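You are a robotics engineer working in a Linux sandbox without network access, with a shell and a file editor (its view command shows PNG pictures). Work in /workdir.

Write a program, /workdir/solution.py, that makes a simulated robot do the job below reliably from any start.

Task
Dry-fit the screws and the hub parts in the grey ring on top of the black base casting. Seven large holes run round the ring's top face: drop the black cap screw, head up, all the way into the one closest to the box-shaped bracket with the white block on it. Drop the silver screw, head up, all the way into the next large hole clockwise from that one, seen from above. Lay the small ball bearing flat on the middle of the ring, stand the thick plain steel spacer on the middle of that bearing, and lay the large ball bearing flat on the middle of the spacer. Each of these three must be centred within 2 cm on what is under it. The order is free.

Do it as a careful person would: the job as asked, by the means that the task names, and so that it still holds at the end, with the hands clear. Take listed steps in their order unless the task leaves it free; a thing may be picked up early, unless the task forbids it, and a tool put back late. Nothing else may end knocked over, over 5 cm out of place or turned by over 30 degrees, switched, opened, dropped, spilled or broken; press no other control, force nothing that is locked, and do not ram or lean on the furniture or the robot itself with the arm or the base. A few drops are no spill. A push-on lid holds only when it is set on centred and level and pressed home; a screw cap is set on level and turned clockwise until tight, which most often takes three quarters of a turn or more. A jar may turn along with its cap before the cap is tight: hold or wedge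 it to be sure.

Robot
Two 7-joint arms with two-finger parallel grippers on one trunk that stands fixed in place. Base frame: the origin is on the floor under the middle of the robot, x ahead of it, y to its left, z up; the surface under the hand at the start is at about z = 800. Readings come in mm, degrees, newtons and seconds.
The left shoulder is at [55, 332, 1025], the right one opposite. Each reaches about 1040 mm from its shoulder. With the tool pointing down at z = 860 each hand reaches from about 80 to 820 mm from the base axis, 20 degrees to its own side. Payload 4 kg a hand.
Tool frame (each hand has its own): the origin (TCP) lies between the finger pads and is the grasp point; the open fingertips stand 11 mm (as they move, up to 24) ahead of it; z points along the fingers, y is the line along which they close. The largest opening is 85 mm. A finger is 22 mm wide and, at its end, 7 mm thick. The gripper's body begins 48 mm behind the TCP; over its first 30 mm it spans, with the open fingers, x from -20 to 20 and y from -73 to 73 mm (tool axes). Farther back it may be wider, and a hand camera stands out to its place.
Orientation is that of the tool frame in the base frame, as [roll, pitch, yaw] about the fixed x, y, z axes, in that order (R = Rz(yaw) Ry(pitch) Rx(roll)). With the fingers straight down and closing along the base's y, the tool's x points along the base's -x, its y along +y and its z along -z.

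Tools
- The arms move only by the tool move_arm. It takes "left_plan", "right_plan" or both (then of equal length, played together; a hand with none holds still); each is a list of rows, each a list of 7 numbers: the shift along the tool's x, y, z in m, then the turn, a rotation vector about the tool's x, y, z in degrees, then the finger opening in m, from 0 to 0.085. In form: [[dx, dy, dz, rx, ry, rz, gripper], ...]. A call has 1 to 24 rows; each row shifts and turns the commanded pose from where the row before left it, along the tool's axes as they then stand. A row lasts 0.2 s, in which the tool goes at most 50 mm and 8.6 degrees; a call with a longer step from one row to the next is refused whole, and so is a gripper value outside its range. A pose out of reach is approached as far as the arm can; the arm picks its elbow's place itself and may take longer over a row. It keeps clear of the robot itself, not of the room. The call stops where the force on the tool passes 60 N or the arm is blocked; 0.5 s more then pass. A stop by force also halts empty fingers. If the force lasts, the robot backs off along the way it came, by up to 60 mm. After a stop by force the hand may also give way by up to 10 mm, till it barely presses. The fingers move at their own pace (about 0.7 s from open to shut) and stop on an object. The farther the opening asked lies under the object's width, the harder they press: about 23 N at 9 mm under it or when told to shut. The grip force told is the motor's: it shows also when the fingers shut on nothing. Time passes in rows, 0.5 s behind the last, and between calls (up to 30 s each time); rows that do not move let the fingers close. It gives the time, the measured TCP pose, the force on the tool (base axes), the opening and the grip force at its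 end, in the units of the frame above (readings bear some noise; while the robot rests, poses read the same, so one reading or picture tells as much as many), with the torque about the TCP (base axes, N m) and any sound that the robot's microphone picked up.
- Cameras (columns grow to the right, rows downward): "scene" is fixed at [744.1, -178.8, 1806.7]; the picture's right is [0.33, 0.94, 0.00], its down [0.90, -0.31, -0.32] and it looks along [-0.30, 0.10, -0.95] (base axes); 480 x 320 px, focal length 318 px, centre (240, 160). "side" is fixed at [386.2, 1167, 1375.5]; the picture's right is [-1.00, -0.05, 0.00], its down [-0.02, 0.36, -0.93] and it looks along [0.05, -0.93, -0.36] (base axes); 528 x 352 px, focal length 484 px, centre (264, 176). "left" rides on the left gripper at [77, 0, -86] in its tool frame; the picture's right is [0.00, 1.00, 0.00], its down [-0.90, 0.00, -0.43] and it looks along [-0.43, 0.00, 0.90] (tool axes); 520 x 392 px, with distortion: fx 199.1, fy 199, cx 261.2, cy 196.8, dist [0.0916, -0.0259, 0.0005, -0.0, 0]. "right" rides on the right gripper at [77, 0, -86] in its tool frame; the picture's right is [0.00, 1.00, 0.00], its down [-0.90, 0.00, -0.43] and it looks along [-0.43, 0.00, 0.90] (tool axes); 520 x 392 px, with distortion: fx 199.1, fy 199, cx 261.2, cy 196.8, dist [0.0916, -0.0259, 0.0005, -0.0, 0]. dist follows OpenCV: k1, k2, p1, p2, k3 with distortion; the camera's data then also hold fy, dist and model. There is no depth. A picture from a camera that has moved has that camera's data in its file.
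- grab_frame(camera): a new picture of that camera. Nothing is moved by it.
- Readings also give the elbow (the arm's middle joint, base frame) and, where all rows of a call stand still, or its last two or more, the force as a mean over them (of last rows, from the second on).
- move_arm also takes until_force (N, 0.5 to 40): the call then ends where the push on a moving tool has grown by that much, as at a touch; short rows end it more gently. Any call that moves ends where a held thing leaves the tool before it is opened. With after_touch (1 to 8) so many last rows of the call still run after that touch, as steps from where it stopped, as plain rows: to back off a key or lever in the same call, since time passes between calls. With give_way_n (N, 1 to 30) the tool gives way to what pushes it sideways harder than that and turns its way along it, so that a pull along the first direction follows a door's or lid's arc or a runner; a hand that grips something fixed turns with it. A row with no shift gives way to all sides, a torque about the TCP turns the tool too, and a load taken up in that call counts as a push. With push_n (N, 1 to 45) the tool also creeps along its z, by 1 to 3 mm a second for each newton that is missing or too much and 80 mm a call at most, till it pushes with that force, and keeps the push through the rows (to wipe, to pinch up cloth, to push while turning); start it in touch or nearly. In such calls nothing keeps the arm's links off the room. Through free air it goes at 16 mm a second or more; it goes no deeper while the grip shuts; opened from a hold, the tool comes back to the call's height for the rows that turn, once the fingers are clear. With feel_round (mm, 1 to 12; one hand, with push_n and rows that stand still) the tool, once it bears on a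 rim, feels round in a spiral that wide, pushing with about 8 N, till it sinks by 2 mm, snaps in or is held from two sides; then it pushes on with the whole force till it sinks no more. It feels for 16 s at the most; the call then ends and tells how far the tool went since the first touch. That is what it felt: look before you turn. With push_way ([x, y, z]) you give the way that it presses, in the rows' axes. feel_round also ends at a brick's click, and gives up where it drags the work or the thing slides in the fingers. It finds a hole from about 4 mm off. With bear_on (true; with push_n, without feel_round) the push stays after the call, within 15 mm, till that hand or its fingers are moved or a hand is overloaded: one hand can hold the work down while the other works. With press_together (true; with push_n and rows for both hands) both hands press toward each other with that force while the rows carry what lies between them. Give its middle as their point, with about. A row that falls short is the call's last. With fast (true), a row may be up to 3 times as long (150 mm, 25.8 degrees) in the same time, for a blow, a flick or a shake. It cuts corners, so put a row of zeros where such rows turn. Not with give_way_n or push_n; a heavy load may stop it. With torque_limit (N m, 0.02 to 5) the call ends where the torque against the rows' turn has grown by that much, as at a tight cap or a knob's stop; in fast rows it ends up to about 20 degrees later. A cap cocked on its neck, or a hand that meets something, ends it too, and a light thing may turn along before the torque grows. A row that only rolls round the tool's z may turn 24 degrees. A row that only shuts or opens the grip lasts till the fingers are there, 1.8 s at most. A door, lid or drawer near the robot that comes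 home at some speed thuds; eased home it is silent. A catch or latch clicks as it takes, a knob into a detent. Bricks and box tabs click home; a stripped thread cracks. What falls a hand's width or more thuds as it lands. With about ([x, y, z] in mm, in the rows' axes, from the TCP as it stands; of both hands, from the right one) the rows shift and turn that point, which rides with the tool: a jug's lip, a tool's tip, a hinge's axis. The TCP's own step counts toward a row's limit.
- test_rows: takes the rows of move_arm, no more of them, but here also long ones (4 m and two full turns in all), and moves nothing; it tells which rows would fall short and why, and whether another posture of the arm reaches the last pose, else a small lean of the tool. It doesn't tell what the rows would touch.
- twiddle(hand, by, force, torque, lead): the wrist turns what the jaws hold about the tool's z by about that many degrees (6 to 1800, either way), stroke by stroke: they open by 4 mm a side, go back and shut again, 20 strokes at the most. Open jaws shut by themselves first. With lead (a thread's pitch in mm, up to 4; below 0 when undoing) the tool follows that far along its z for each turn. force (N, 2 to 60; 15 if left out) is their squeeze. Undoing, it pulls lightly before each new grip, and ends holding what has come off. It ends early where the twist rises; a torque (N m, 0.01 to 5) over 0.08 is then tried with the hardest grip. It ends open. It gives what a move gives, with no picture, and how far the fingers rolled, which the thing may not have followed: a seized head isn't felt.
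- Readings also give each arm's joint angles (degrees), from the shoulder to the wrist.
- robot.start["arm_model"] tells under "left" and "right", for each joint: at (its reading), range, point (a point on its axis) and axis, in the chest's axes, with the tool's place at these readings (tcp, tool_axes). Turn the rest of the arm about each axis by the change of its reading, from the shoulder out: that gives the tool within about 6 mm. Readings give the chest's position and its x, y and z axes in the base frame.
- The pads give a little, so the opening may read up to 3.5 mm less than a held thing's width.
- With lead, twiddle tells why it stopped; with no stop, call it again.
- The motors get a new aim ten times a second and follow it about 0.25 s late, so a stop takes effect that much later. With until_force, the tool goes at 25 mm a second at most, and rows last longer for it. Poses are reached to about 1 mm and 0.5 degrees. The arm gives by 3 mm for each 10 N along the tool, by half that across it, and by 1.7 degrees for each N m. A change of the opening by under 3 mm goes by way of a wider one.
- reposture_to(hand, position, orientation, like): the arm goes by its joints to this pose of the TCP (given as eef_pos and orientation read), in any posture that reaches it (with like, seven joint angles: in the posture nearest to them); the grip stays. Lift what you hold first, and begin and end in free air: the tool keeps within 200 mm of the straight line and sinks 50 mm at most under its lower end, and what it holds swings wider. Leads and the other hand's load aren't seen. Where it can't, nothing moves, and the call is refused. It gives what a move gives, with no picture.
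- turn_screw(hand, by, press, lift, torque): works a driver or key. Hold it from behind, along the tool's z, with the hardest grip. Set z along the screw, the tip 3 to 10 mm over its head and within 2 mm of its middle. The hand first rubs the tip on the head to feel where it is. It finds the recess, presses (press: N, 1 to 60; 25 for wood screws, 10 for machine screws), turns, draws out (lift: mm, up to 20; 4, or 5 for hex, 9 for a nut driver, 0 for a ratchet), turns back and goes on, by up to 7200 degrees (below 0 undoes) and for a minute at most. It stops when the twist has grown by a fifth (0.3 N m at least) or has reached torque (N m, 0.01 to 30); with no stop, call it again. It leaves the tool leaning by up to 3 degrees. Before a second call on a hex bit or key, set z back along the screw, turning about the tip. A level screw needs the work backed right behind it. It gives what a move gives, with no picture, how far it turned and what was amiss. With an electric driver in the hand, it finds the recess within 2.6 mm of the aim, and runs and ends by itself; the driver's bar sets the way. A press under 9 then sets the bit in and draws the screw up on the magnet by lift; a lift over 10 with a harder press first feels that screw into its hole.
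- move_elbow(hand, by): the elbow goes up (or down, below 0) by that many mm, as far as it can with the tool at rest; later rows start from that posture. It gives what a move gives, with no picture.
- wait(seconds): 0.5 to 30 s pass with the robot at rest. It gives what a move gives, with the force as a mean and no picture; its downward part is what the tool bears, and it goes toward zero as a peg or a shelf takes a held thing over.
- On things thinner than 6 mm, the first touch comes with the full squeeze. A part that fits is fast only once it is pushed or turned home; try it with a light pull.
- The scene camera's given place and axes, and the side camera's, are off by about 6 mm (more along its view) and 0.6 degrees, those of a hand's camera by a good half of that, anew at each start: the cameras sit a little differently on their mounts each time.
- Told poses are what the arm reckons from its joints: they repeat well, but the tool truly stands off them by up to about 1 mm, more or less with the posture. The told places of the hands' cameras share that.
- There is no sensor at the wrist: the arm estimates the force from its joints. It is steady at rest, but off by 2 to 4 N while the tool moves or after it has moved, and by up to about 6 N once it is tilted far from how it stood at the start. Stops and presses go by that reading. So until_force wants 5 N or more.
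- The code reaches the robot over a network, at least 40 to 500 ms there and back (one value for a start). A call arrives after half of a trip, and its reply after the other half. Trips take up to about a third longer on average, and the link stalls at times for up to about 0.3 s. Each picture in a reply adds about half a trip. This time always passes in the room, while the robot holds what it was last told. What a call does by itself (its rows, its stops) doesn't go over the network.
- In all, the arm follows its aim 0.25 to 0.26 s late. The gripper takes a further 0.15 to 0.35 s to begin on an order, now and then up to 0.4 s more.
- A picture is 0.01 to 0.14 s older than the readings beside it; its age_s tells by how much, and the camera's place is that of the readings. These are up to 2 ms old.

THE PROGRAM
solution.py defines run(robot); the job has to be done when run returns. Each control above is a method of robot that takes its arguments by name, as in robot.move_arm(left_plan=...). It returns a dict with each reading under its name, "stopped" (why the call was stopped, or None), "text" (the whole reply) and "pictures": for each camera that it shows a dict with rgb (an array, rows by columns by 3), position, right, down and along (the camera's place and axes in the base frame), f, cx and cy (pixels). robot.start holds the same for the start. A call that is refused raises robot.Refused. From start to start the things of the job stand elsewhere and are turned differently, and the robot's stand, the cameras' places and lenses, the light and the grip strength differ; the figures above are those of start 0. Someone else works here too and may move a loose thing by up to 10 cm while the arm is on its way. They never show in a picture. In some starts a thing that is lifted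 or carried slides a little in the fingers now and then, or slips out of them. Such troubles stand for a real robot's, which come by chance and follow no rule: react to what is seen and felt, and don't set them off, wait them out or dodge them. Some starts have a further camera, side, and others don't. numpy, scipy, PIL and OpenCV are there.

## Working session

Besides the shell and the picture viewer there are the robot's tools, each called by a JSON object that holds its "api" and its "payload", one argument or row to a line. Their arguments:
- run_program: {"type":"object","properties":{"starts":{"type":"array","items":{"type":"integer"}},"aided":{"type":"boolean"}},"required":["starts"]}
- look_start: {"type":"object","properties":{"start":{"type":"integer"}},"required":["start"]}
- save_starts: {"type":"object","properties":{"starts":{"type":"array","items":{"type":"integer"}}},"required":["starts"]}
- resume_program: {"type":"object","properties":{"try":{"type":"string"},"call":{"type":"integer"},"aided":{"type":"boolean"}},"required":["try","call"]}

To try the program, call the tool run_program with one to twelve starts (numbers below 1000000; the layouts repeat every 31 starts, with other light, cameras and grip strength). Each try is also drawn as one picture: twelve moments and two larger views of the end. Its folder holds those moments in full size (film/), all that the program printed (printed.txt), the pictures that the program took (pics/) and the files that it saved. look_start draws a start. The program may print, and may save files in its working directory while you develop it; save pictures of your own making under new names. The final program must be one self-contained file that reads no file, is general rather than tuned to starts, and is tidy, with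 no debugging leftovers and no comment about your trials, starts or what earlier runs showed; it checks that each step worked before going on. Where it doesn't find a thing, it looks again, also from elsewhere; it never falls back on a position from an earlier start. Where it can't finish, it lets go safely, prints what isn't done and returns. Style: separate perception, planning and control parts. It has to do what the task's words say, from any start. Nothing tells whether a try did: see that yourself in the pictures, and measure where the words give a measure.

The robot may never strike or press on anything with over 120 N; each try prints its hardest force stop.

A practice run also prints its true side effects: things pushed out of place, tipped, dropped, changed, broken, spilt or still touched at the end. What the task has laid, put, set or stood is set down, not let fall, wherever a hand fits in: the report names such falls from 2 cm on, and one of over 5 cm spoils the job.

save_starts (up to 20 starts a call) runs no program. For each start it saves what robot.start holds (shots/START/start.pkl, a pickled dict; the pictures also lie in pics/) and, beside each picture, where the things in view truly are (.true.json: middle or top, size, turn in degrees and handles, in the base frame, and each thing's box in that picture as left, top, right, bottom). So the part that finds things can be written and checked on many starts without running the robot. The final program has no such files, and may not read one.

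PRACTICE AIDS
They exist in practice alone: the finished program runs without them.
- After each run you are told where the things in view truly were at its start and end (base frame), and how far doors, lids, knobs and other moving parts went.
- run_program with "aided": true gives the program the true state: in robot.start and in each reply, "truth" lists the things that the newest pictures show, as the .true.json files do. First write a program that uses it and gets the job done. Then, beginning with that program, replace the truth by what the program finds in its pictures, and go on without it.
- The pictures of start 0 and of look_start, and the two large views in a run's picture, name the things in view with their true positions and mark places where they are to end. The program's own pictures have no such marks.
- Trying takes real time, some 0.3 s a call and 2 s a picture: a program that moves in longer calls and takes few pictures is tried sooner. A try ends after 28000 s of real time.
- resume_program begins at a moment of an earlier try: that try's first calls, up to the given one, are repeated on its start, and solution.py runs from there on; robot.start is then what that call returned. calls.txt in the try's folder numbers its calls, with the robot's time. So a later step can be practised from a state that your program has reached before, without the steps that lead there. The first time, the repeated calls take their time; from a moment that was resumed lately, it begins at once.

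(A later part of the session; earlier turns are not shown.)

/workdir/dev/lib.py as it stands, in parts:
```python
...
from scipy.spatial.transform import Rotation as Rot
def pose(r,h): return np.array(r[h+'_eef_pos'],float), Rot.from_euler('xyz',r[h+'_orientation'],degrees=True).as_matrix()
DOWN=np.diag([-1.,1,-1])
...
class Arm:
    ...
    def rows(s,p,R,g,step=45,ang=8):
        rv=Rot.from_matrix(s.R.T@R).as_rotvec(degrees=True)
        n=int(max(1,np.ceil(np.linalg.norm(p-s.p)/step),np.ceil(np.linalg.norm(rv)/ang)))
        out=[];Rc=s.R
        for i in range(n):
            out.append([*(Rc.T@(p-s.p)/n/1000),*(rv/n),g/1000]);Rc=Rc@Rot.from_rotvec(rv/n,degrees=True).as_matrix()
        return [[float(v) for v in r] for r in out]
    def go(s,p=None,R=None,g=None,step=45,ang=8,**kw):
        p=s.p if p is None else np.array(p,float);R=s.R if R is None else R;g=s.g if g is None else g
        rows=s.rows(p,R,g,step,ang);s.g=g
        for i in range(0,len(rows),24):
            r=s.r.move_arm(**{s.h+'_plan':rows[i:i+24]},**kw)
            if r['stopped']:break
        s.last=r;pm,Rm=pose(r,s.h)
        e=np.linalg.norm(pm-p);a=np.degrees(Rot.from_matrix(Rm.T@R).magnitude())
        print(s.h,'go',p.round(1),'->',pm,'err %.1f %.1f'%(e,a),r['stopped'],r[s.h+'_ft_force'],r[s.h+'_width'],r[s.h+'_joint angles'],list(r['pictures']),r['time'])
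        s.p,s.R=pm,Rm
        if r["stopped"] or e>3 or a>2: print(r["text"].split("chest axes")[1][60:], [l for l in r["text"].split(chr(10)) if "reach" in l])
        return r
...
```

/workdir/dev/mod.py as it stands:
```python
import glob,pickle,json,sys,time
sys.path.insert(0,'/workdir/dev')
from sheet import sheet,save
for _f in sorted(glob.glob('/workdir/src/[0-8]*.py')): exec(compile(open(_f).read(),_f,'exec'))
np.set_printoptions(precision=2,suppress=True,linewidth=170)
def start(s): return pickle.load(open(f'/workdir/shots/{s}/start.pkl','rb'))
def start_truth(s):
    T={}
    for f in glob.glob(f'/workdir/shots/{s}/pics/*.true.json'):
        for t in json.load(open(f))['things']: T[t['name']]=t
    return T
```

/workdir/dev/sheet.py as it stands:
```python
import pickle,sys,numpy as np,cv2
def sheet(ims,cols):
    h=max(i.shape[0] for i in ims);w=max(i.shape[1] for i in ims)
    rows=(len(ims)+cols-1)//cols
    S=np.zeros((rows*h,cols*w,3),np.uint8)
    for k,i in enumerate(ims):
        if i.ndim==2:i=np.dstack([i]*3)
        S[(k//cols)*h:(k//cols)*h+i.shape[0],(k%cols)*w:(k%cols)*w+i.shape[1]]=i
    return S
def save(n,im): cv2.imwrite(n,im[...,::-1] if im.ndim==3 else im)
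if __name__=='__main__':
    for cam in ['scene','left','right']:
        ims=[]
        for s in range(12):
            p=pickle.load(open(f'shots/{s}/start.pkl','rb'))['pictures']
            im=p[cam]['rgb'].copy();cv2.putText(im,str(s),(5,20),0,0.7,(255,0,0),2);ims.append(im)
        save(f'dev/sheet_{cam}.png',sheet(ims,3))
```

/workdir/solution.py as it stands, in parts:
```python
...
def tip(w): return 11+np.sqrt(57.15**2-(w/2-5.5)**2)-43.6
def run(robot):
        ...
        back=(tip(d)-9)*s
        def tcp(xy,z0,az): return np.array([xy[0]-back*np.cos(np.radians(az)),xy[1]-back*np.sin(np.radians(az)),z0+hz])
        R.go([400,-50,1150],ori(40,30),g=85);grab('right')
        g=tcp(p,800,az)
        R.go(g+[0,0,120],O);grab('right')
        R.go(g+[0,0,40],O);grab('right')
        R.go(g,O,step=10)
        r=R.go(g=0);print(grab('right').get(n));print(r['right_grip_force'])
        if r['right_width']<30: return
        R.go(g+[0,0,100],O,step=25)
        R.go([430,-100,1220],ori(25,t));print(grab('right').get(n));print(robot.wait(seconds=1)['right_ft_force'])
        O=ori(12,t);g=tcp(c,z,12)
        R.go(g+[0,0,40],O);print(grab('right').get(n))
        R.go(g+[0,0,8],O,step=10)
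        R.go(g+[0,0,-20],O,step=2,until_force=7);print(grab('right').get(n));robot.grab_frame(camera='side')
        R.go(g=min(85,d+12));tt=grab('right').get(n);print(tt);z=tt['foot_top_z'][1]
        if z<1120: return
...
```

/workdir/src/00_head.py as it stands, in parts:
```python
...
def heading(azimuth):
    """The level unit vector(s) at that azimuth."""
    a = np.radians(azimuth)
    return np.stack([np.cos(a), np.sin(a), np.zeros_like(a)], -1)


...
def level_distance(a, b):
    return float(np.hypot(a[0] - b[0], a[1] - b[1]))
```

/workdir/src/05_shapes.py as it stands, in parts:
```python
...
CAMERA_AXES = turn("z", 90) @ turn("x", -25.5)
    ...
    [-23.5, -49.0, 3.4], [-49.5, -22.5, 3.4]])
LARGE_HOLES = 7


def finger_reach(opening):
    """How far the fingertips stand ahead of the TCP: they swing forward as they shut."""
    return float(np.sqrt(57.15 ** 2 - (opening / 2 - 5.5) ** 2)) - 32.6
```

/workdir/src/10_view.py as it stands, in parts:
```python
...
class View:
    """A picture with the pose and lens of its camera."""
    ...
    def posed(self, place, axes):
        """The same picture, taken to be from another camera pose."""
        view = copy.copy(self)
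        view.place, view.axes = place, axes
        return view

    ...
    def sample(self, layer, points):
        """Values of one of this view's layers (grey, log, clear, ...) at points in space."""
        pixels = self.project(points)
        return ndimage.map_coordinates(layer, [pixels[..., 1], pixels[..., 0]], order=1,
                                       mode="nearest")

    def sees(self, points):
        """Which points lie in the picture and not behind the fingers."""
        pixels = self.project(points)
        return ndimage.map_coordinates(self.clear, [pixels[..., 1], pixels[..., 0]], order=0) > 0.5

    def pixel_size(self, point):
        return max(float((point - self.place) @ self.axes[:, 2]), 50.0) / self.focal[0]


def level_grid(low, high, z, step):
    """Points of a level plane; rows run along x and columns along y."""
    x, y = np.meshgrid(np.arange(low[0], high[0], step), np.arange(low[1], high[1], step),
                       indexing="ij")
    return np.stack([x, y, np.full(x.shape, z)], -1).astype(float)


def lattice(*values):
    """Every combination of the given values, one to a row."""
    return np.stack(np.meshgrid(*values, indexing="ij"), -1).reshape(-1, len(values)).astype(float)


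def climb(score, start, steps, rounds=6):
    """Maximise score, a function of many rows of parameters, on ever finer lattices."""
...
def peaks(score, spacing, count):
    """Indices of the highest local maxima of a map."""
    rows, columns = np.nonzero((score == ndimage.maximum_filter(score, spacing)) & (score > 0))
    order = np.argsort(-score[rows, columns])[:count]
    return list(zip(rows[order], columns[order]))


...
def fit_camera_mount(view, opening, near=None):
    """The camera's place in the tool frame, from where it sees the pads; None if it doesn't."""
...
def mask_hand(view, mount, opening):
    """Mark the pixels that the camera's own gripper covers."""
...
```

View /workdir/dev/z.png

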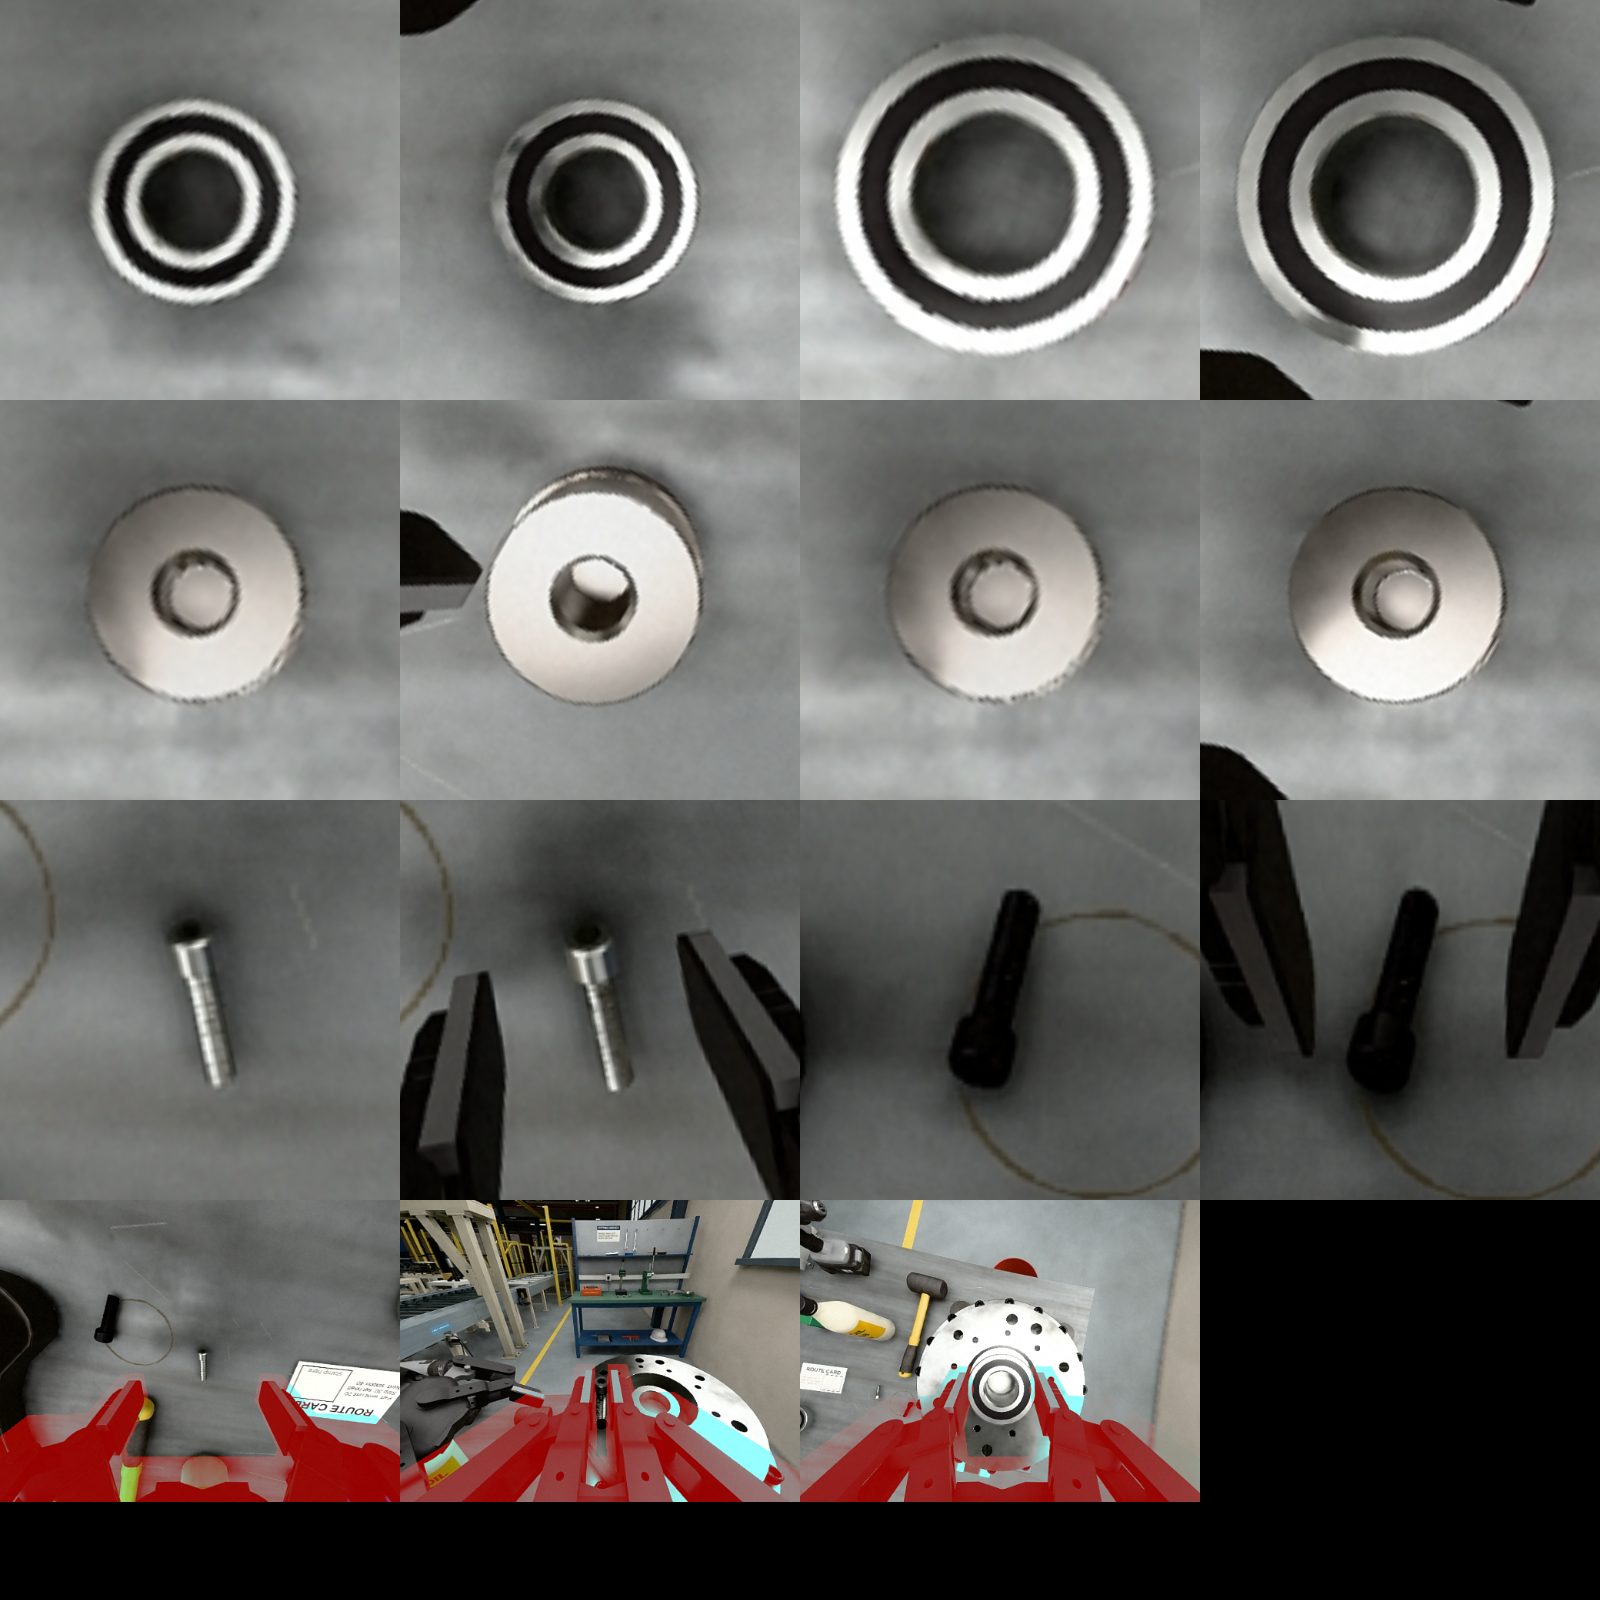

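```bash
cd /workdir; python3 - <<'E'
s=open('src/05_shapes.py').read()
s=s.replace('''LARGE_HOLES = 7

''','''LARGE_HOLES = 7


@dataclass(frozen=True)
class HubPart:
    name: str
    width: float    # where it is gripped
    radius: float   # at its widest
    height: float
    grip_low: float  # of the fingers' lowest corner above its foot
    edges: tuple    # circles on its top: radius, and 1 if lighter outside, -1 inside, 0 either
    plain: tuple    # radii at which its top shows no circle


@dataclass(frozen=True)
class Screw:
    name: str
    width: float    # of the head
    head: float     # the head's length
    shank: float    # the shank's width
    length: float   # over all
    black: bool

    @property
    def radius(self):
        return self.length / 2

    @property
    def height(self):
        return self.width

    @property
    def stem(self):
        """From the middle of the head to the tip."""
        return self.length - self.head / 2

    @property
    def droop(self):
        """The slope from head to tip as it lies on a bench."""
        return float(np.degrees((self.width - self.shank) / 2 / (self.length - self.head)))


CAP_SCREW = Screw("black cap screw", 16.0, 10.0, 10.0, 45.0, True)
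SILVER_SCREW = Screw("silver screw", 12.5, 8.0, 8.0, 38.0, False)
SMALL_BEARING = HubPart("small bearing", 51.0, 26.0, 15.0, 3.0, ((16.8, -1), (22.0, 1)), ())
SPACER = HubPart("spacer", 53.0, 29.0, 34.0, 11.0, ((10.5, 0), (26.7, 0)), (17.0, 20.5))
LARGE_BEARING = HubPart("large bearing", 78.5, 40.0, 18.0, 3.0, ((26.4, -1), (34.2, 1)), ())
STACK = (SMALL_BEARING, SPACER, LARGE_BEARING)

''')
open('src/05_shapes.py','w').write(s)
E
cat > src/30_loose.py <<'E'
# Loose things

@dataclass
class Sighting:
    foot: np.ndarray      # under the thing's middle, on what it rests on
    score: float
    azimuth: float = 0.0  # of a screw: the way from its tip to its head


def slope_field(view, grid, step):
    """Unit directions of the brightness slope on a grid, as complex numbers; 0 where it's flat."""
    top = cv2.GaussianBlur(view.sample(view.log, grid), (0, 0), 0.7)
    along_x, along_y = np.gradient(top, step)
    slope = along_x + 1j * along_y
    return slope / np.hypot(np.abs(slope), 0.025) * view.sees(grid)


def circle_votes(field, radius, order):
    """For each cell, the mean outward part of a field on the circle of that radius round it."""
    span = np.arange(-int(radius) - 3, int(radius) + 4)
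    offset = span[:, None] + 1j * span
    weight = np.exp(-(np.abs(offset) - radius) ** 2 / 0.7)
    kernel = weight / weight.sum() * np.exp(1j * order * np.angle(offset))
    return sum(cv2.filter2D(part(field).astype(np.float32), -1, part(kernel).astype(np.float32),
                            borderType=cv2.BORDER_CONSTANT) for part in (np.real, np.imag))


def find_part(view, part, low, high, floor):
    """Sightings, best first, of a hub part lying flat at the height floor, from low to high."""
    z = floor + part.height
    step = 1.0
    grid = level_grid(low - part.radius, high + part.radius, z, step)
    field = slope_field(view, grid, step)
    seen = view.sees(grid).astype(complex)

    def votes(radius, sign):
        share = np.maximum(circle_votes(seen, radius / step, 0), 0.7)
        if sign:
            return sign * circle_votes(field, radius / step, 1) / share
        return circle_votes(field ** 2, radius / step, 2) / share

    score = np.min([votes(*edge) for edge in part.edges], axis=0)
    for radius in part.plain:
        score -= 0.5 * np.maximum(votes(radius, 0), 0)
    return [Sighting(centre_part(view, part, grid[index]) - part.height * UP, float(score[index]))
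            for index in peaks(score, 31, 3)]


def centre_part(view, part, top):
    """The middle of a part's top, to a fraction of a pixel."""
    spokes = heading(np.arange(0, 360, 6))
    gap = view.pixel_size(top)

    def sharpness(shifts):
        middles = top + np.insert(shifts, 2, 0, axis=1)[:, None]
        total = 0
        for radius, sign in part.edges:
            rise = np.tanh(view.sample(view.log, middles + (radius + gap) * spokes)
                           - view.sample(view.log, middles + (radius - gap) * spokes))
            total = total + (sign * rise if sign else np.abs(rise)) @ view.sees(top + radius * spokes)
        return total

    return top + np.append(climb(sharpness, [0, 0], [0.4, 0.4], rounds=3)[0], 0)


def screw_outline(screw, along, across):
    """Distance outside a screw's outline; along runs from its middle toward its head."""
    across = np.abs(across)
    shank = np.maximum(np.abs(along) - screw.length / 2, across - screw.shank / 2)
    head = np.maximum(np.abs(along - (screw.length - screw.head) / 2) - screw.head / 2,
                      across - screw.width / 2)
    return np.minimum(shank, head)


def screw_layers(view, screw, grid, step):
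    """Two maps on a grid: how much each cell looks like this screw, and how unlike bare bench."""
    top = view.sample(view.log, grid)
    size = 2 * int(18 / step) + 1
    ground = cv2.medianBlur(view.sample(view.grey, grid).astype(np.uint8), size)
    relief = top - np.log(ground.astype(np.float32) + 15)
    if screw.black:
        like = np.clip((-relief - 0.3) / 0.5, 0, 1)
        busy = np.clip((np.abs(relief) - 0.2) / 0.4, 0, 1)
    else:
        size = 2 * int(7 / step) + 1
        opened = cv2.morphologyEx(cv2.GaussianBlur(top, (0, 0), 1 / step), cv2.MORPH_OPEN,
                                  cv2.getStructuringElement(cv2.MORPH_ELLIPSE, (size, size)))
        like = np.clip((top - opened - 0.08) / 0.25, 0, 1)
        busy = np.maximum(like, np.clip((-relief - 0.3) / 0.4, 0, 1))
    colour = view.sample(np.log((view.rgb[..., 0] + 25) / (view.rgb[..., 2] + 25)), grid)
    hidden = ~view.sees(grid)
    if not hidden.all():
        hidden |= np.abs(colour - np.median(colour[~hidden])) > 0.45
    return np.where(hidden, 0, like).astype(np.float32), np.where(hidden, 0.6, busy).astype(np.float32)


def find_screw(view, screw, low, high, floor):
    """Sightings, best first, of a screw lying at the height floor, from low to high."""
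    step = 1.5
    grid = level_grid(low - 35, high + 35, floor + (screw.width + screw.shank) / 4, step)
    like, busy = screw_layers(view, screw, grid, step)
    span = np.arange(-24, 25) * step
    best, best_azimuth = np.zeros_like(like), np.zeros_like(like)
    for azimuth in range(0, 360, 12):
        own = (span[:, None] + 1j * span) * np.exp(-1j * np.radians(azimuth))
        outside = screw_outline(screw, own.real, own.imag)
        body, margin = np.float32(outside < -0.5), np.float32((outside > 3) & (outside < 11))
        score = (cv2.filter2D(like, -1, body / body.sum())
                 - 1.5 * cv2.filter2D(busy, -1, margin / margin.sum()))
        best_azimuth[score > best] = azimuth
        best = np.maximum(best, score)
    sightings = []
    for index in peaks(best, 25, 3):
        middle, azimuth = align_screw(view, screw, grid[index], best_azimuth[index])
        sightings.append(Sighting(np.append(middle[:2], floor), float(best[index]), azimuth))
    return sightings


def align_screw(view, screw, middle, azimuth):
    """The middle of a lying screw and the way its head points, from a rough guess of its line."""
    step = 0.75
    grid = level_grid(middle - 48, middle + 48, middle[2], step)
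    like, _ = screw_layers(view, screw, grid, step)
    own = lattice(np.arange(-23.5, 24), np.arange(-8.25, 8.5, 0.5))
    body = own[screw_outline(screw, *own.T) < 0] @ [1, 1j]

    def cover(rows):
        points = (rows[:, :1] + 1j * rows[:, 1:2] + body * np.exp(1j * np.radians(rows[:, 2:])))
        cells = [(points.real - grid[0, 0, 0]) / step, (points.imag - grid[0, 0, 1]) / step]
        return ndimage.map_coordinates(soft, cells, order=1).mean(axis=1)

    soft = cv2.GaussianBlur(like, (0, 0), 1.0 / step)
    fits = [climb(cover, [*middle[:2], way], [1.5, 1.5, 3], rounds=4) for way in (azimuth, azimuth + 180)]
    align_screw.margin = abs(fits[0][1] - fits[1][1]) #DEV
    (x, y, azimuth), _ = max(fits, key=lambda fit: fit[1])
    return np.array([x, y, middle[2]]), float(azimuth)


def find(view, thing, low, high, floor):
    finder = find_screw if isinstance(thing, Screw) else find_part
    return finder(view, thing, np.asarray(low, float), np.asarray(high, float), floor)


E
cat >> dev/mod.py <<'E'
NAMES={'cap screw':CAP_SCREW,'zinc screw':SILVER_SCREW,'small ball bearing':SMALL_BEARING,'large steel spacer':SPACER,'large ball bearing':LARGE_BEARING}
E
python3 - <<'E'
import sys;sys.path.insert(0,'/workdir/dev')
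from mod import *
m=np.array([73.81,-0.12,-81.2])
def view(e):
    h,p,rl,ll,tr=e;r=rl if rl['time']>ll['time'] else ll
    R=Rotation.from_euler('xyz',r[h+'_orientation'],degrees=True).as_matrix()
    v=View(p).posed(r[h+'_eef_pos']+R@m,R@CAMERA_AXES);mask_hand(v,m,r[h+'_width']);return v,{t['name']:t for t in tr},r
def rep(v,T,lo=(190,-380),hi=(680,520)):
    o=''
    for n,th in NAMES.items():
        c=np.array(T[n]['centre']) if n in T else np.zeros(3)
        S=find(v,th,lo,hi,800)
        g=[s for s in S if level_distance(s.foot,c)<15];b=[s for s in S if level_distance(s.foot,c)>=15]
        vis=c[2]<830 and v.sees(c[None])[0]
        o+=' | %s %s %.2f'%(n[:7],('%.2f e%.1f a%3d'%(g[0].score,level_distance(g[0].foot,c),g[0].azimuth%360) if g else ('MISS' if vis else '-')).ljust(15),b[0].score if b else 0)
    return o
L5=pickle.load(open('runs/005_start3/log.pkl','rb'));L4=pickle.load(open('runs/004_start3/log.pkl','rb'));L6=pickle.load(open('runs/006_start3/log.pkl','rb'))
for e in L6+L4:
    if e[0]!='right':continue
    v,T,r=view(e)
    if r['right_eef_pos'][2]<1160 and r['right_eef_pos'][0]<560 and r['right_width']>39: t=time.time();print(int(v.place[2]),rep(v,T),'%.1f'%(time.time()-t))
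for s in range(31):
    st=start(s);v=View(st['pictures']['left']);mask_hand(v,fit_camera_mount(v,85),85);print(s,rep(v,start_truth(s)))
E
```

```text
1257  | cap scr 0.98 e3.6 a347  0.59 | zinc sc MISS            0.70 | small b 0.99 e3.9 a  0  0.43 | large s 0.78 e2.7 a  0  0.32 | large b 0.99 e2.0 a  0  0.51 3.7
1051  | cap scr 0.93 e3.3 a349  0.69 | zinc sc 0.29 e2.3 a191  0.17 | small b 0.99 e1.9 a  0  0.31 | large s 0.64 e1.6 a  0  0.30 | large b -               0.54 3.6
973  | cap scr -               0.29 | zinc sc -               0.34 | small b 0.99 e1.4 a  0  0.29 | large s MISS            0.23 | large b -               0.38 3.8
933  | cap scr -               0.04 | zinc sc -               0.12 | small b 0.91 e2.1 a  0  0.28 | large s -               0.15 | large b -               0.22 3.8
1257  | cap scr 0.98 e4.0 a347  0.60 | zinc sc MISS            0.67 | small b -               0.42 | large s 0.77 e2.9 a  0  0.34 | large b 0.99 e2.1 a  0  0.42 3.3
1062  | cap scr 0.94 e2.9 a345  0.44 | zinc sc 0.45 e2.6 a192  0.44 | small b -               0.46 | large s 0.65 e3.3 a  0  0.19 | large b 0.99 e1.3 a  0  0.44 3.4
983  | cap scr 0.82 e2.5 a344  0.44 | zinc sc 0.46 e4.2 a193  0.31 | small b -               0.36 | large s 0.71 e1.8 a  0  0.15 | large b 0.33 e0.3 a  0  0.56 2.9
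959  | cap scr 0.91 e0.5 a342  0.31 | zinc sc 0.54 e3.1 a192  0.58 | small b -               0.41 | large s -               0.17 | large b -               0.36 3.3
924  | cap scr 0.85 e1.7 a340  0.21 | zinc sc 0.38 e4.4 a190  0.62 | small b -               0.31 | large s -               0.21 | large b -               0.32 4.1
904  | cap scr 0.79 e1.5 a339  0.09 | zinc sc 0.25 e5.1 a192  0.53 | small b -               0.28 | large s -               0.18 | large b -               0.33 3.6
961  | cap scr 0.97 e2.5 a345  0.66 | zinc sc -               0.69 | small b -               0.45 | large s -               0.27 | large b -               0.28 3.4
926  | cap scr 0.73 e1.4 a345  0.30 | zinc sc -               0.57 | small b -               0.52 | large s -               0.27 | large b -               0.40 3.1
907  | cap scr 0.37 e0.9 a346  0.16 | zinc sc -               0.53 | small b -               0.62 | large s -               0.17 | large b -               0.31 3.2
0  | cap scr 0.71 e4.9 a344  0.73 | zinc sc MISS            0.51 | small b 0.97 e4.6 a  0  0.37 | large s 0.88 e5.4 a  0  0.28 | large b 0.97 e3.9 a  0  0.46
1  | cap scr 0.93 e5.2 a345  0.60 | zinc sc MISS            0.47 | small b 0.96 e4.4 a  0  0.32 | large s 0.70 e3.8 a  0  0.27 | large b 0.98 e7.1 a  0  0.49
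2  | cap scr 0.92 e6.3 a344  0.76 | zinc sc MISS            0.59 | small b 0.97 e6.7 a  0  0.40 | large s 0.74 e7.2 a  0  0.26 | large b 0.98 e6.9 a  0  0.34
3  | cap scr 0.95 e0.3 a344  0.69 | zinc sc MISS            0.72 | small b 0.98 e0.6 a  0  0.46 | large s 0.87 e0.7 a  0  0.24 | large b 0.99 e1.6 a  0  0.53
4  | cap scr 0.95 e4.4 a343  0.78 | zinc sc MISS            0.72 | small b 0.94 e3.4 a  0  0.40 | large s 0.86 e1.8 a  0  0.23 | large b 0.98 e2.7 a  0  0.36
5  | cap scr 0.92 e7.8 a343  0.82 | zinc sc MISS            0.71 | small b -               0.34 | large s 0.77 e8.1 a  0  0.21 | large b 0.98 e4.4 a  0  0.34
6  | cap scr 0.93 e3.0 a344  0.69 | zinc sc -               0.42 | small b -               0.41 | large s 0.82 e4.2 a  0  0.26 | large b 0.99 e4.1 a  0  0.37
7  | cap scr 0.94 e2.3 a345  0.72 | zinc sc MISS            0.52 | small b 0.96 e4.5 a  0  0.47 | large s 0.81 e4.0 a  0  0.24 | large b 0.97 e3.5 a  0  0.45
8  | cap scr 0.96 e7.7 a345  0.71 | zinc sc MISS            0.85 | small b 0.96 e10.6 a  0 0.47 | large s 0.72 e6.2 a  0  0.26 | large b 0.99 e5.8 a  0  0.37
9  | cap scr 0.76 e1.4 a344  0.74 | zinc sc MISS            0.51 | small b 0.96 e1.7 a  0  0.35 | large s 0.78 e2.0 a  0  0.29 | large b 0.98 e1.1 a  0  0.43
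10  | cap scr 0.93 e3.3 a343  0.67 | zinc sc -               0.64 | small b 0.98 e2.7 a  0  0.42 | large s 0.75 e1.8 a  0  0.28 | large b 0.99 e2.8 a  0  0.42
11  | cap scr 0.87 e7.5 a344  0.64 | zinc sc -               0.47 | small b 0.92 e8.5 a  0  0.43 | large s 0.86 e7.6 a  0  0.27 | large b 0.94 e2.2 a  0  0.43
12  | cap scr 0.95 e5.9 a344  0.71 | zinc sc MISS            0.62 | small b -               0.35 | large s 0.85 e4.4 a  0  0.33 | large b 0.99 e4.9 a  0  0.34
13  | cap scr 0.95 e3.5 a343  0.78 | zinc sc MISS            0.69 | small b -               0.38 | large s -               0.28 | large b 0.96 e2.2 a  0  0.36
14  | cap scr 0.95 e3.3 a343  0.76 | zinc sc MISS            0.68 | small b 0.95 e5.1 a  0  0.44 | large s -               0.24 | large b 0.96 e4.3 a  0  0.41
15  | cap scr 0.94 e3.8 a345  0.77 | zinc sc MISS            0.63 | small b 0.32 e6.8 a  0  0.43 | large s 0.74 e1.5 a  0  0.27 | large b 0.98 e2.0 a  0  0.40
16  | cap scr 0.95 e5.7 a344  0.72 | zinc sc MISS            0.53 | small b -               0.37 | large s -               0.29 | large b 0.97 e3.5 a  0  0.33
17  | cap scr 0.92 e2.4 a343  0.74 | zinc sc MISS            0.46 | small b 0.95 e3.4 a  0  0.48 | large s 0.80 e3.0 a  0  0.22 | large b 0.98 e3.3 a  0  0.40
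18  | cap scr 0.96 e0.7 a344  0.73 | zinc sc MISS            0.65 | small b 0.76 e3.0 a  0  0.32 | large s 0.82 e1.9 a  0  0.32 | large b 0.99 e2.5 a  0  0.32
19  | cap scr 0.94 e8.9 a344  0.78 | zinc sc MISS            0.64 | small b 0.92 e9.9 a  0  0.36 | large s 0.74 e6.0 a  0  0.25 | large b 0.91 e5.1 a  0  0.51
20  | cap scr 0.95 e6.2 a344  0.75 | zinc sc MISS            0.55 | small b 0.98 e6.4 a  0  0.38 | large s 0.88 e6.1 a  0  0.24 | large b 0.98 e6.1 a  0  0.52
21  | cap scr 0.96 e4.2 a344  0.77 | zinc sc 0.56 e4.7 a194  0.85 | small b 0.93 e3.2 a  0  0.43 | large s 0.70 e1.3 a  0  0.25 | large b 0.96 e2.5 a  0  0.50
22  | cap scr 0.94 e7.0 a344  0.79 | zinc sc MISS            0.72 | small b 0.93 e11.8 a  0 0.34 | large s 0.69 e7.8 a  0  0.20 | large b 0.94 e6.3 a  0  0.43
23  | cap scr MISS            0.74 | zinc sc MISS            0.75 | small b -               0.45 | large s 0.74 e3.9 a  0  0.27 | large b 0.98 e4.1 a  0  0.38
24  | cap scr 0.94 e6.8 a344  0.76 | zinc sc MISS            0.72 | small b 0.98 e6.7 a  0  0.36 | large s 0.82 e6.9 a  0  0.24 | large b 0.99 e2.2 a  0  0.49
25  | cap scr 0.90 e10.2 a343 0.75 | zinc sc MISS            0.53 | small b 0.98 e10.0 a  0 0.36 | large s 0.84 e8.1 a  0  0.30 | large b 0.98 e7.2 a  0  0.41
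26  | cap scr 0.88 e8.3 a344  0.76 | zinc sc MISS            0.60 | small b -               0.31 | large s 0.82 e11.0 a  0 0.24 | large b 0.92 e4.8 a  0  0.33
27  | cap scr 0.93 e7.2 a343  0.75 | zinc sc MISS            0.70 | small b 0.37 e10.6 a  0 0.32 | large s 0.87 e6.6 a  0  0.23 | large b 0.98 e6.3 a  0  0.42
28  | cap scr 0.94 e4.7 a344  0.64 | zinc sc MISS            0.75 | small b -               0.38 | large s 0.93 e6.7 a  0  0.31 | large b 0.98 e4.9 a  0  0.55
29  | cap scr 0.90 e8.6 a343  0.72 | zinc sc -               0.54 | small b -               0.43 | large s -               0.26 | large b 0.96 e4.9 a  0  0.37
30  | cap scr 0.94 e7.4 a344  0.77 | zinc sc MISS            0.54 | small b -               0.37 | large s 0.66 e0.9 a  0  0.27 | large b 0.93 e3.8 a  0  0.50
```

```bash
cd /workdir; ls; ls src dev runs; cat src/00_head.py src/05_shapes.py src/10_view.py
```

```text
dev
pics
runs
shots
solution.py
src
start0
dev:
base.py
cam.py
kin.py
lib.py
mod.py
sheet.py
sheet_left.png
sheet_right.png
sheet_scene.png
show.py
z.png
z2.png

runs:
003_start3
004_start3
005_start3
006_start3

src:
00_head.py
05_shapes.py
10_view.py
20_ring.py
30_loose.py
"""Dry-fit two screws and a bearing-spacer-bearing stack on the ring of the base casting.

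The right hand fetches and sets every thing; the left hand lends its camera while a screw is
lined up with its hole. Lengths are in mm and angles in degrees, in the base frame unless said
otherwise. The file has four parts: perception, planning, control and the job itself.
"""
import copy
from dataclasses import dataclass

import cv2
import numpy as np
from scipy import ndimage, optimize
from scipy.spatial.transform import Rotation

UP = np.array([0.0, 0.0, 1.0])


def turn(axis, angle):
    return Rotation.from_euler(axis, angle, degrees=True).as_matrix()


def heading(azimuth):
    """The level unit vector(s) at that azimuth."""
    a = np.radians(azimuth)
    return np.stack([np.cos(a), np.sin(a), np.zeros_like(a)], -1)


def azimuth_of(vector):
    return float(np.degrees(np.arctan2(vector[1], vector[0])))


def nearest_turn(angle, middle):
    """The same angle, within half a turn of middle."""
    return middle + (angle - middle + 180) % 360 - 180


def angle_between(axes, other):
    return float(np.degrees(Rotation.from_matrix(axes.T @ other).magnitude()))


def level_distance(a, b):
    return float(np.hypot(a[0] - b[0], a[1] - b[1]))


# ------------------------------------------------------------------------------------------------
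# Shapes of the hand and of the things
# ------------------------------------------------------------------------------------------------

OPEN = 85.0
FINGER_WIDTH = 22.0
PAD_LENGTH = 39.5
PAD_SIDE_Y = np.array([1.6, 6.9])  # the light side of a pad, outward from its gripping face
CAMERA_PLACE = np.array([77.0, 0.0, -86.0])
CAMERA_AXES = turn("z", 90) @ turn("x", -25.5)

BENCH_Z = 800.0
RING_HEIGHT = 334.0
HUB_DEPTH = 10.0
HOLE_DEPTH = 26.0
# Holes in the ring's face as x, y, radius about its middle: the seven large ones come first.
RING_HOLES = np.array([
    [-70.0, 0.0, 5.5], [-35.0, 61.0, 5.5], [41.0, 57.0, 5.5], [71.0, 2.0, 6.5], [65.5, -27.0, 6.5],
    [29.5, -64.0, 5.5], [-35.0, -61.0, 5.5], [-52.0, 15.0, 3.4], [-30.0, 45.0, 3.4],
    [5.5, 54.0, 3.4], [39.0, 38.0, 3.4], [54.0, 4.0, 3.4], [44.0, -32.0, 3.4], [13.0, -53.0, 3.4],
    [-23.5, -49.0, 3.4], [-49.5, -22.5, 3.4]])
LARGE_HOLES = 7


@dataclass(frozen=True)
class HubPart:
    name: str
    width: float    # where it is gripped
    radius: float   # at its widest
    height: float
    grip_low: float  # of the fingers' lowest corner above its foot
    edges: tuple    # circles on its top: radius, and 1 if lighter outside, -1 inside, 0 either
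    plain: tuple    # radii at which its top shows no circle


@dataclass(frozen=True)
class Screw:
    name: str
    width: float    # of the head
    head: float     # the head's length
    shank: float    # the shank's width
    length: float   # over all
    black: bool

    @property
    def radius(self):
        return self.length / 2

    @property
    def height(self):
        return self.width

    @property
    def stem(self):
        """From the middle of the head to the tip."""
        return self.length - self.head / 2

    @property
    def droop(self):
        """The slope from head to tip as it lies on a bench."""
        return float(np.degrees((self.width - self.shank) / 2 / (self.length - self.head)))


CAP_SCREW = Screw("black cap screw", 16.0, 10.0, 10.0, 45.0, True)
SILVER_SCREW = Screw("silver screw", 12.5, 8.0, 8.0, 38.0, False)
SMALL_BEARING = HubPart("small bearing", 51.0, 26.0, 15.0, 3.0, ((16.8, -1), (22.0, 1)), ())
SPACER = HubPart("spacer", 53.0, 29.0, 34.0, 11.0, ((10.5, 0), (26.7, 0)), (17.0, 20.5))
LARGE_BEARING = HubPart("large bearing", 78.5, 40.0, 18.0, 3.0, ((26.4, -1), (34.2, 1)), ())
STACK = (SMALL_BEARING, SPACER, LARGE_BEARING)


def finger_reach(opening):
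    """How far the fingertips stand ahead of the TCP: they swing forward as they shut."""
    return float(np.sqrt(57.15 ** 2 - (opening / 2 - 5.5) ** 2)) - 32.6


# ------------------------------------------------------------------------------------------------
# Perception
# ------------------------------------------------------------------------------------------------

class View:
    """A picture with the pose and lens of its camera."""

    def __init__(self, picture):
        self.rgb = np.asarray(picture["rgb"], np.float32)
        self.grey = self.rgb.mean(axis=2)
        self.log = np.log(self.grey + 15)
        self.clear = np.ones_like(self.grey)
        self.place = np.array(picture["position"], float)
        axes = np.array([picture["right"], picture["down"], picture["along"]], float).T
        self.axes = Rotation.from_matrix(axes).as_matrix()
        self.focal = np.array([picture["f"], picture.get("fy", picture["f"])], float)
        self.centre = np.array([picture["cx"], picture["cy"]], float)
        self.distortion = np.array(picture.get("dist", np.zeros(5)), float)

    def posed(self, place, axes):
        """The same picture, taken to be from another camera pose."""
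        view = copy.copy(self)
        view.place, view.axes = place, axes
        return view

    def project(self, points):
        """Pixels of points; those behind or far beside the camera land outside the picture."""
        local = (np.asarray(points, float) - self.place) @ self.axes
        depth = np.maximum(local[..., 2], 1e-3)
        x, y = np.clip(local[..., 0] / depth, -9, 9), np.clip(local[..., 1] / depth, -9, 9)
        k1, k2, p1, p2, k3 = self.distortion
        r2 = np.minimum(x * x + y * y, 3.0)
        gain = 1 + r2 * (k1 + r2 * (k2 + r2 * k3))
        bent = [x * gain + 2 * p1 * x * y + p2 * (r2 + 2 * x * x),
                y * gain + 2 * p2 * x * y + p1 * (r2 + 2 * y * y)]
        return np.stack(bent, -1) * self.focal + self.centre

    def sample(self, layer, points):
        """Values of one of this view's layers (grey, log, clear, ...) at points in space."""
        pixels = self.project(points)
        return ndimage.map_coordinates(layer, [pixels[..., 1], pixels[..., 0]], order=1,
                                       mode="nearest")

    def sees(self, points):
        """Which points lie in the picture and not behind the fingers."""
        pixels = self.project(points)
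        return ndimage.map_coordinates(self.clear, [pixels[..., 1], pixels[..., 0]], order=0) > 0.5

    def pixel_size(self, point):
        return max(float((point - self.place) @ self.axes[:, 2]), 50.0) / self.focal[0]


def level_grid(low, high, z, step):
    """Points of a level plane; rows run along x and columns along y."""
    x, y = np.meshgrid(np.arange(low[0], high[0], step), np.arange(low[1], high[1], step),
                       indexing="ij")
    return np.stack([x, y, np.full(x.shape, z)], -1).astype(float)


def lattice(*values):
    """Every combination of the given values, one to a row."""
    return np.stack(np.meshgrid(*values, indexing="ij"), -1).reshape(-1, len(values)).astype(float)


def climb(score, start, steps, rounds=6):
    """Maximise score, a function of many rows of parameters, on ever finer lattices."""
    best, steps = np.array(start, float), np.array(steps, float)
    around = lattice(*[(0, -1, 1, -2, 2)] * len(best))
    for _ in range(rounds):
        rows = best + around * steps
        scores = score(rows)
        best, steps = rows[np.argmax(scores)], steps / 2
    return best, float(scores.max())


def peaks(score, spacing, count):
    """Indices of the highest local maxima of a map."""
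    rows, columns = np.nonzero((score == ndimage.maximum_filter(score, spacing)) & (score > 0))
    order = np.argsort(-score[rows, columns])[:count]
    return list(zip(rows[order], columns[order]))


# The hand in its own camera

def pad_edges(opening):
    """Pairs of tool-frame points just inside and just outside the light side of both pads."""
    inner, outer = opening / 2 + PAD_SIDE_Y
    back = finger_reach(opening) - PAD_LENGTH
    edges = [(inner, back + z, 1, 0) for z in np.linspace(3, 30, 12)]
    edges += [(outer, back + z, -1, 0) for z in np.linspace(3, 23, 8)]
    edges += [(y, back, 0, 1.5) for y in np.linspace(inner + 1, outer - 1, 6)]
    edges = np.array(edges + [(-y, z, -dy, dz) for y, z, dy, dz in edges])
    points = np.insert(edges[:, :2], 0, FINGER_WIDTH / 2, axis=1)
    inward = np.insert(edges[:, 2:], 0, 0, axis=1)
    return points, inward


def fit_camera_mount(view, opening, near=None):
    """The camera's place in the tool frame, from where it sees the pads; None if it doesn't."""
    points, inward = pad_edges(opening)
    view = view.posed(np.zeros(3), CAMERA_AXES)

    def contrast(places, gap):
        seen = points - places[:, None]
        step = view.sample(view.log, seen + gap * inward) - view.sample(view.log, seen - gap * inward)
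        return np.tanh(step).mean(axis=1)

    if near is None:
        places = CAMERA_PLACE + lattice(*[np.arange(-10, 10.5)] * 3)
        near = places[np.argmax(contrast(places, 1.3))]
    place, score = climb(lambda places: contrast(places, 0.6), near, [0.5] * 3, rounds=5)
    return place if score > 0.25 else None


def mask_hand(view, mount, opening):
    """Mark the pixels that the camera's own gripper covers."""
    own = view.posed(mount, CAMERA_AXES)
    half, tip = opening / 2, finger_reach(opening)
    finger = lattice((-12, 12), (half - 1, half + 14), (tip + 1, tip - 42))
    links = np.vstack([lattice((-19, 19), (half - 3, half + 32), (tip - 40, tip - 50)),
                       lattice((-19, 19), (8, 72), (-68,))])
    palm = lattice((-20, 20), (-36, 36), (-48, -70))
    for solid in (finger, links, finger * [1, -1, 1], links * [1, -1, 1], palm):
        outline = cv2.convexHull(own.project(solid).round().astype(np.int32))
        cv2.fillConvexPoly(view.clear, outline, 0)
```

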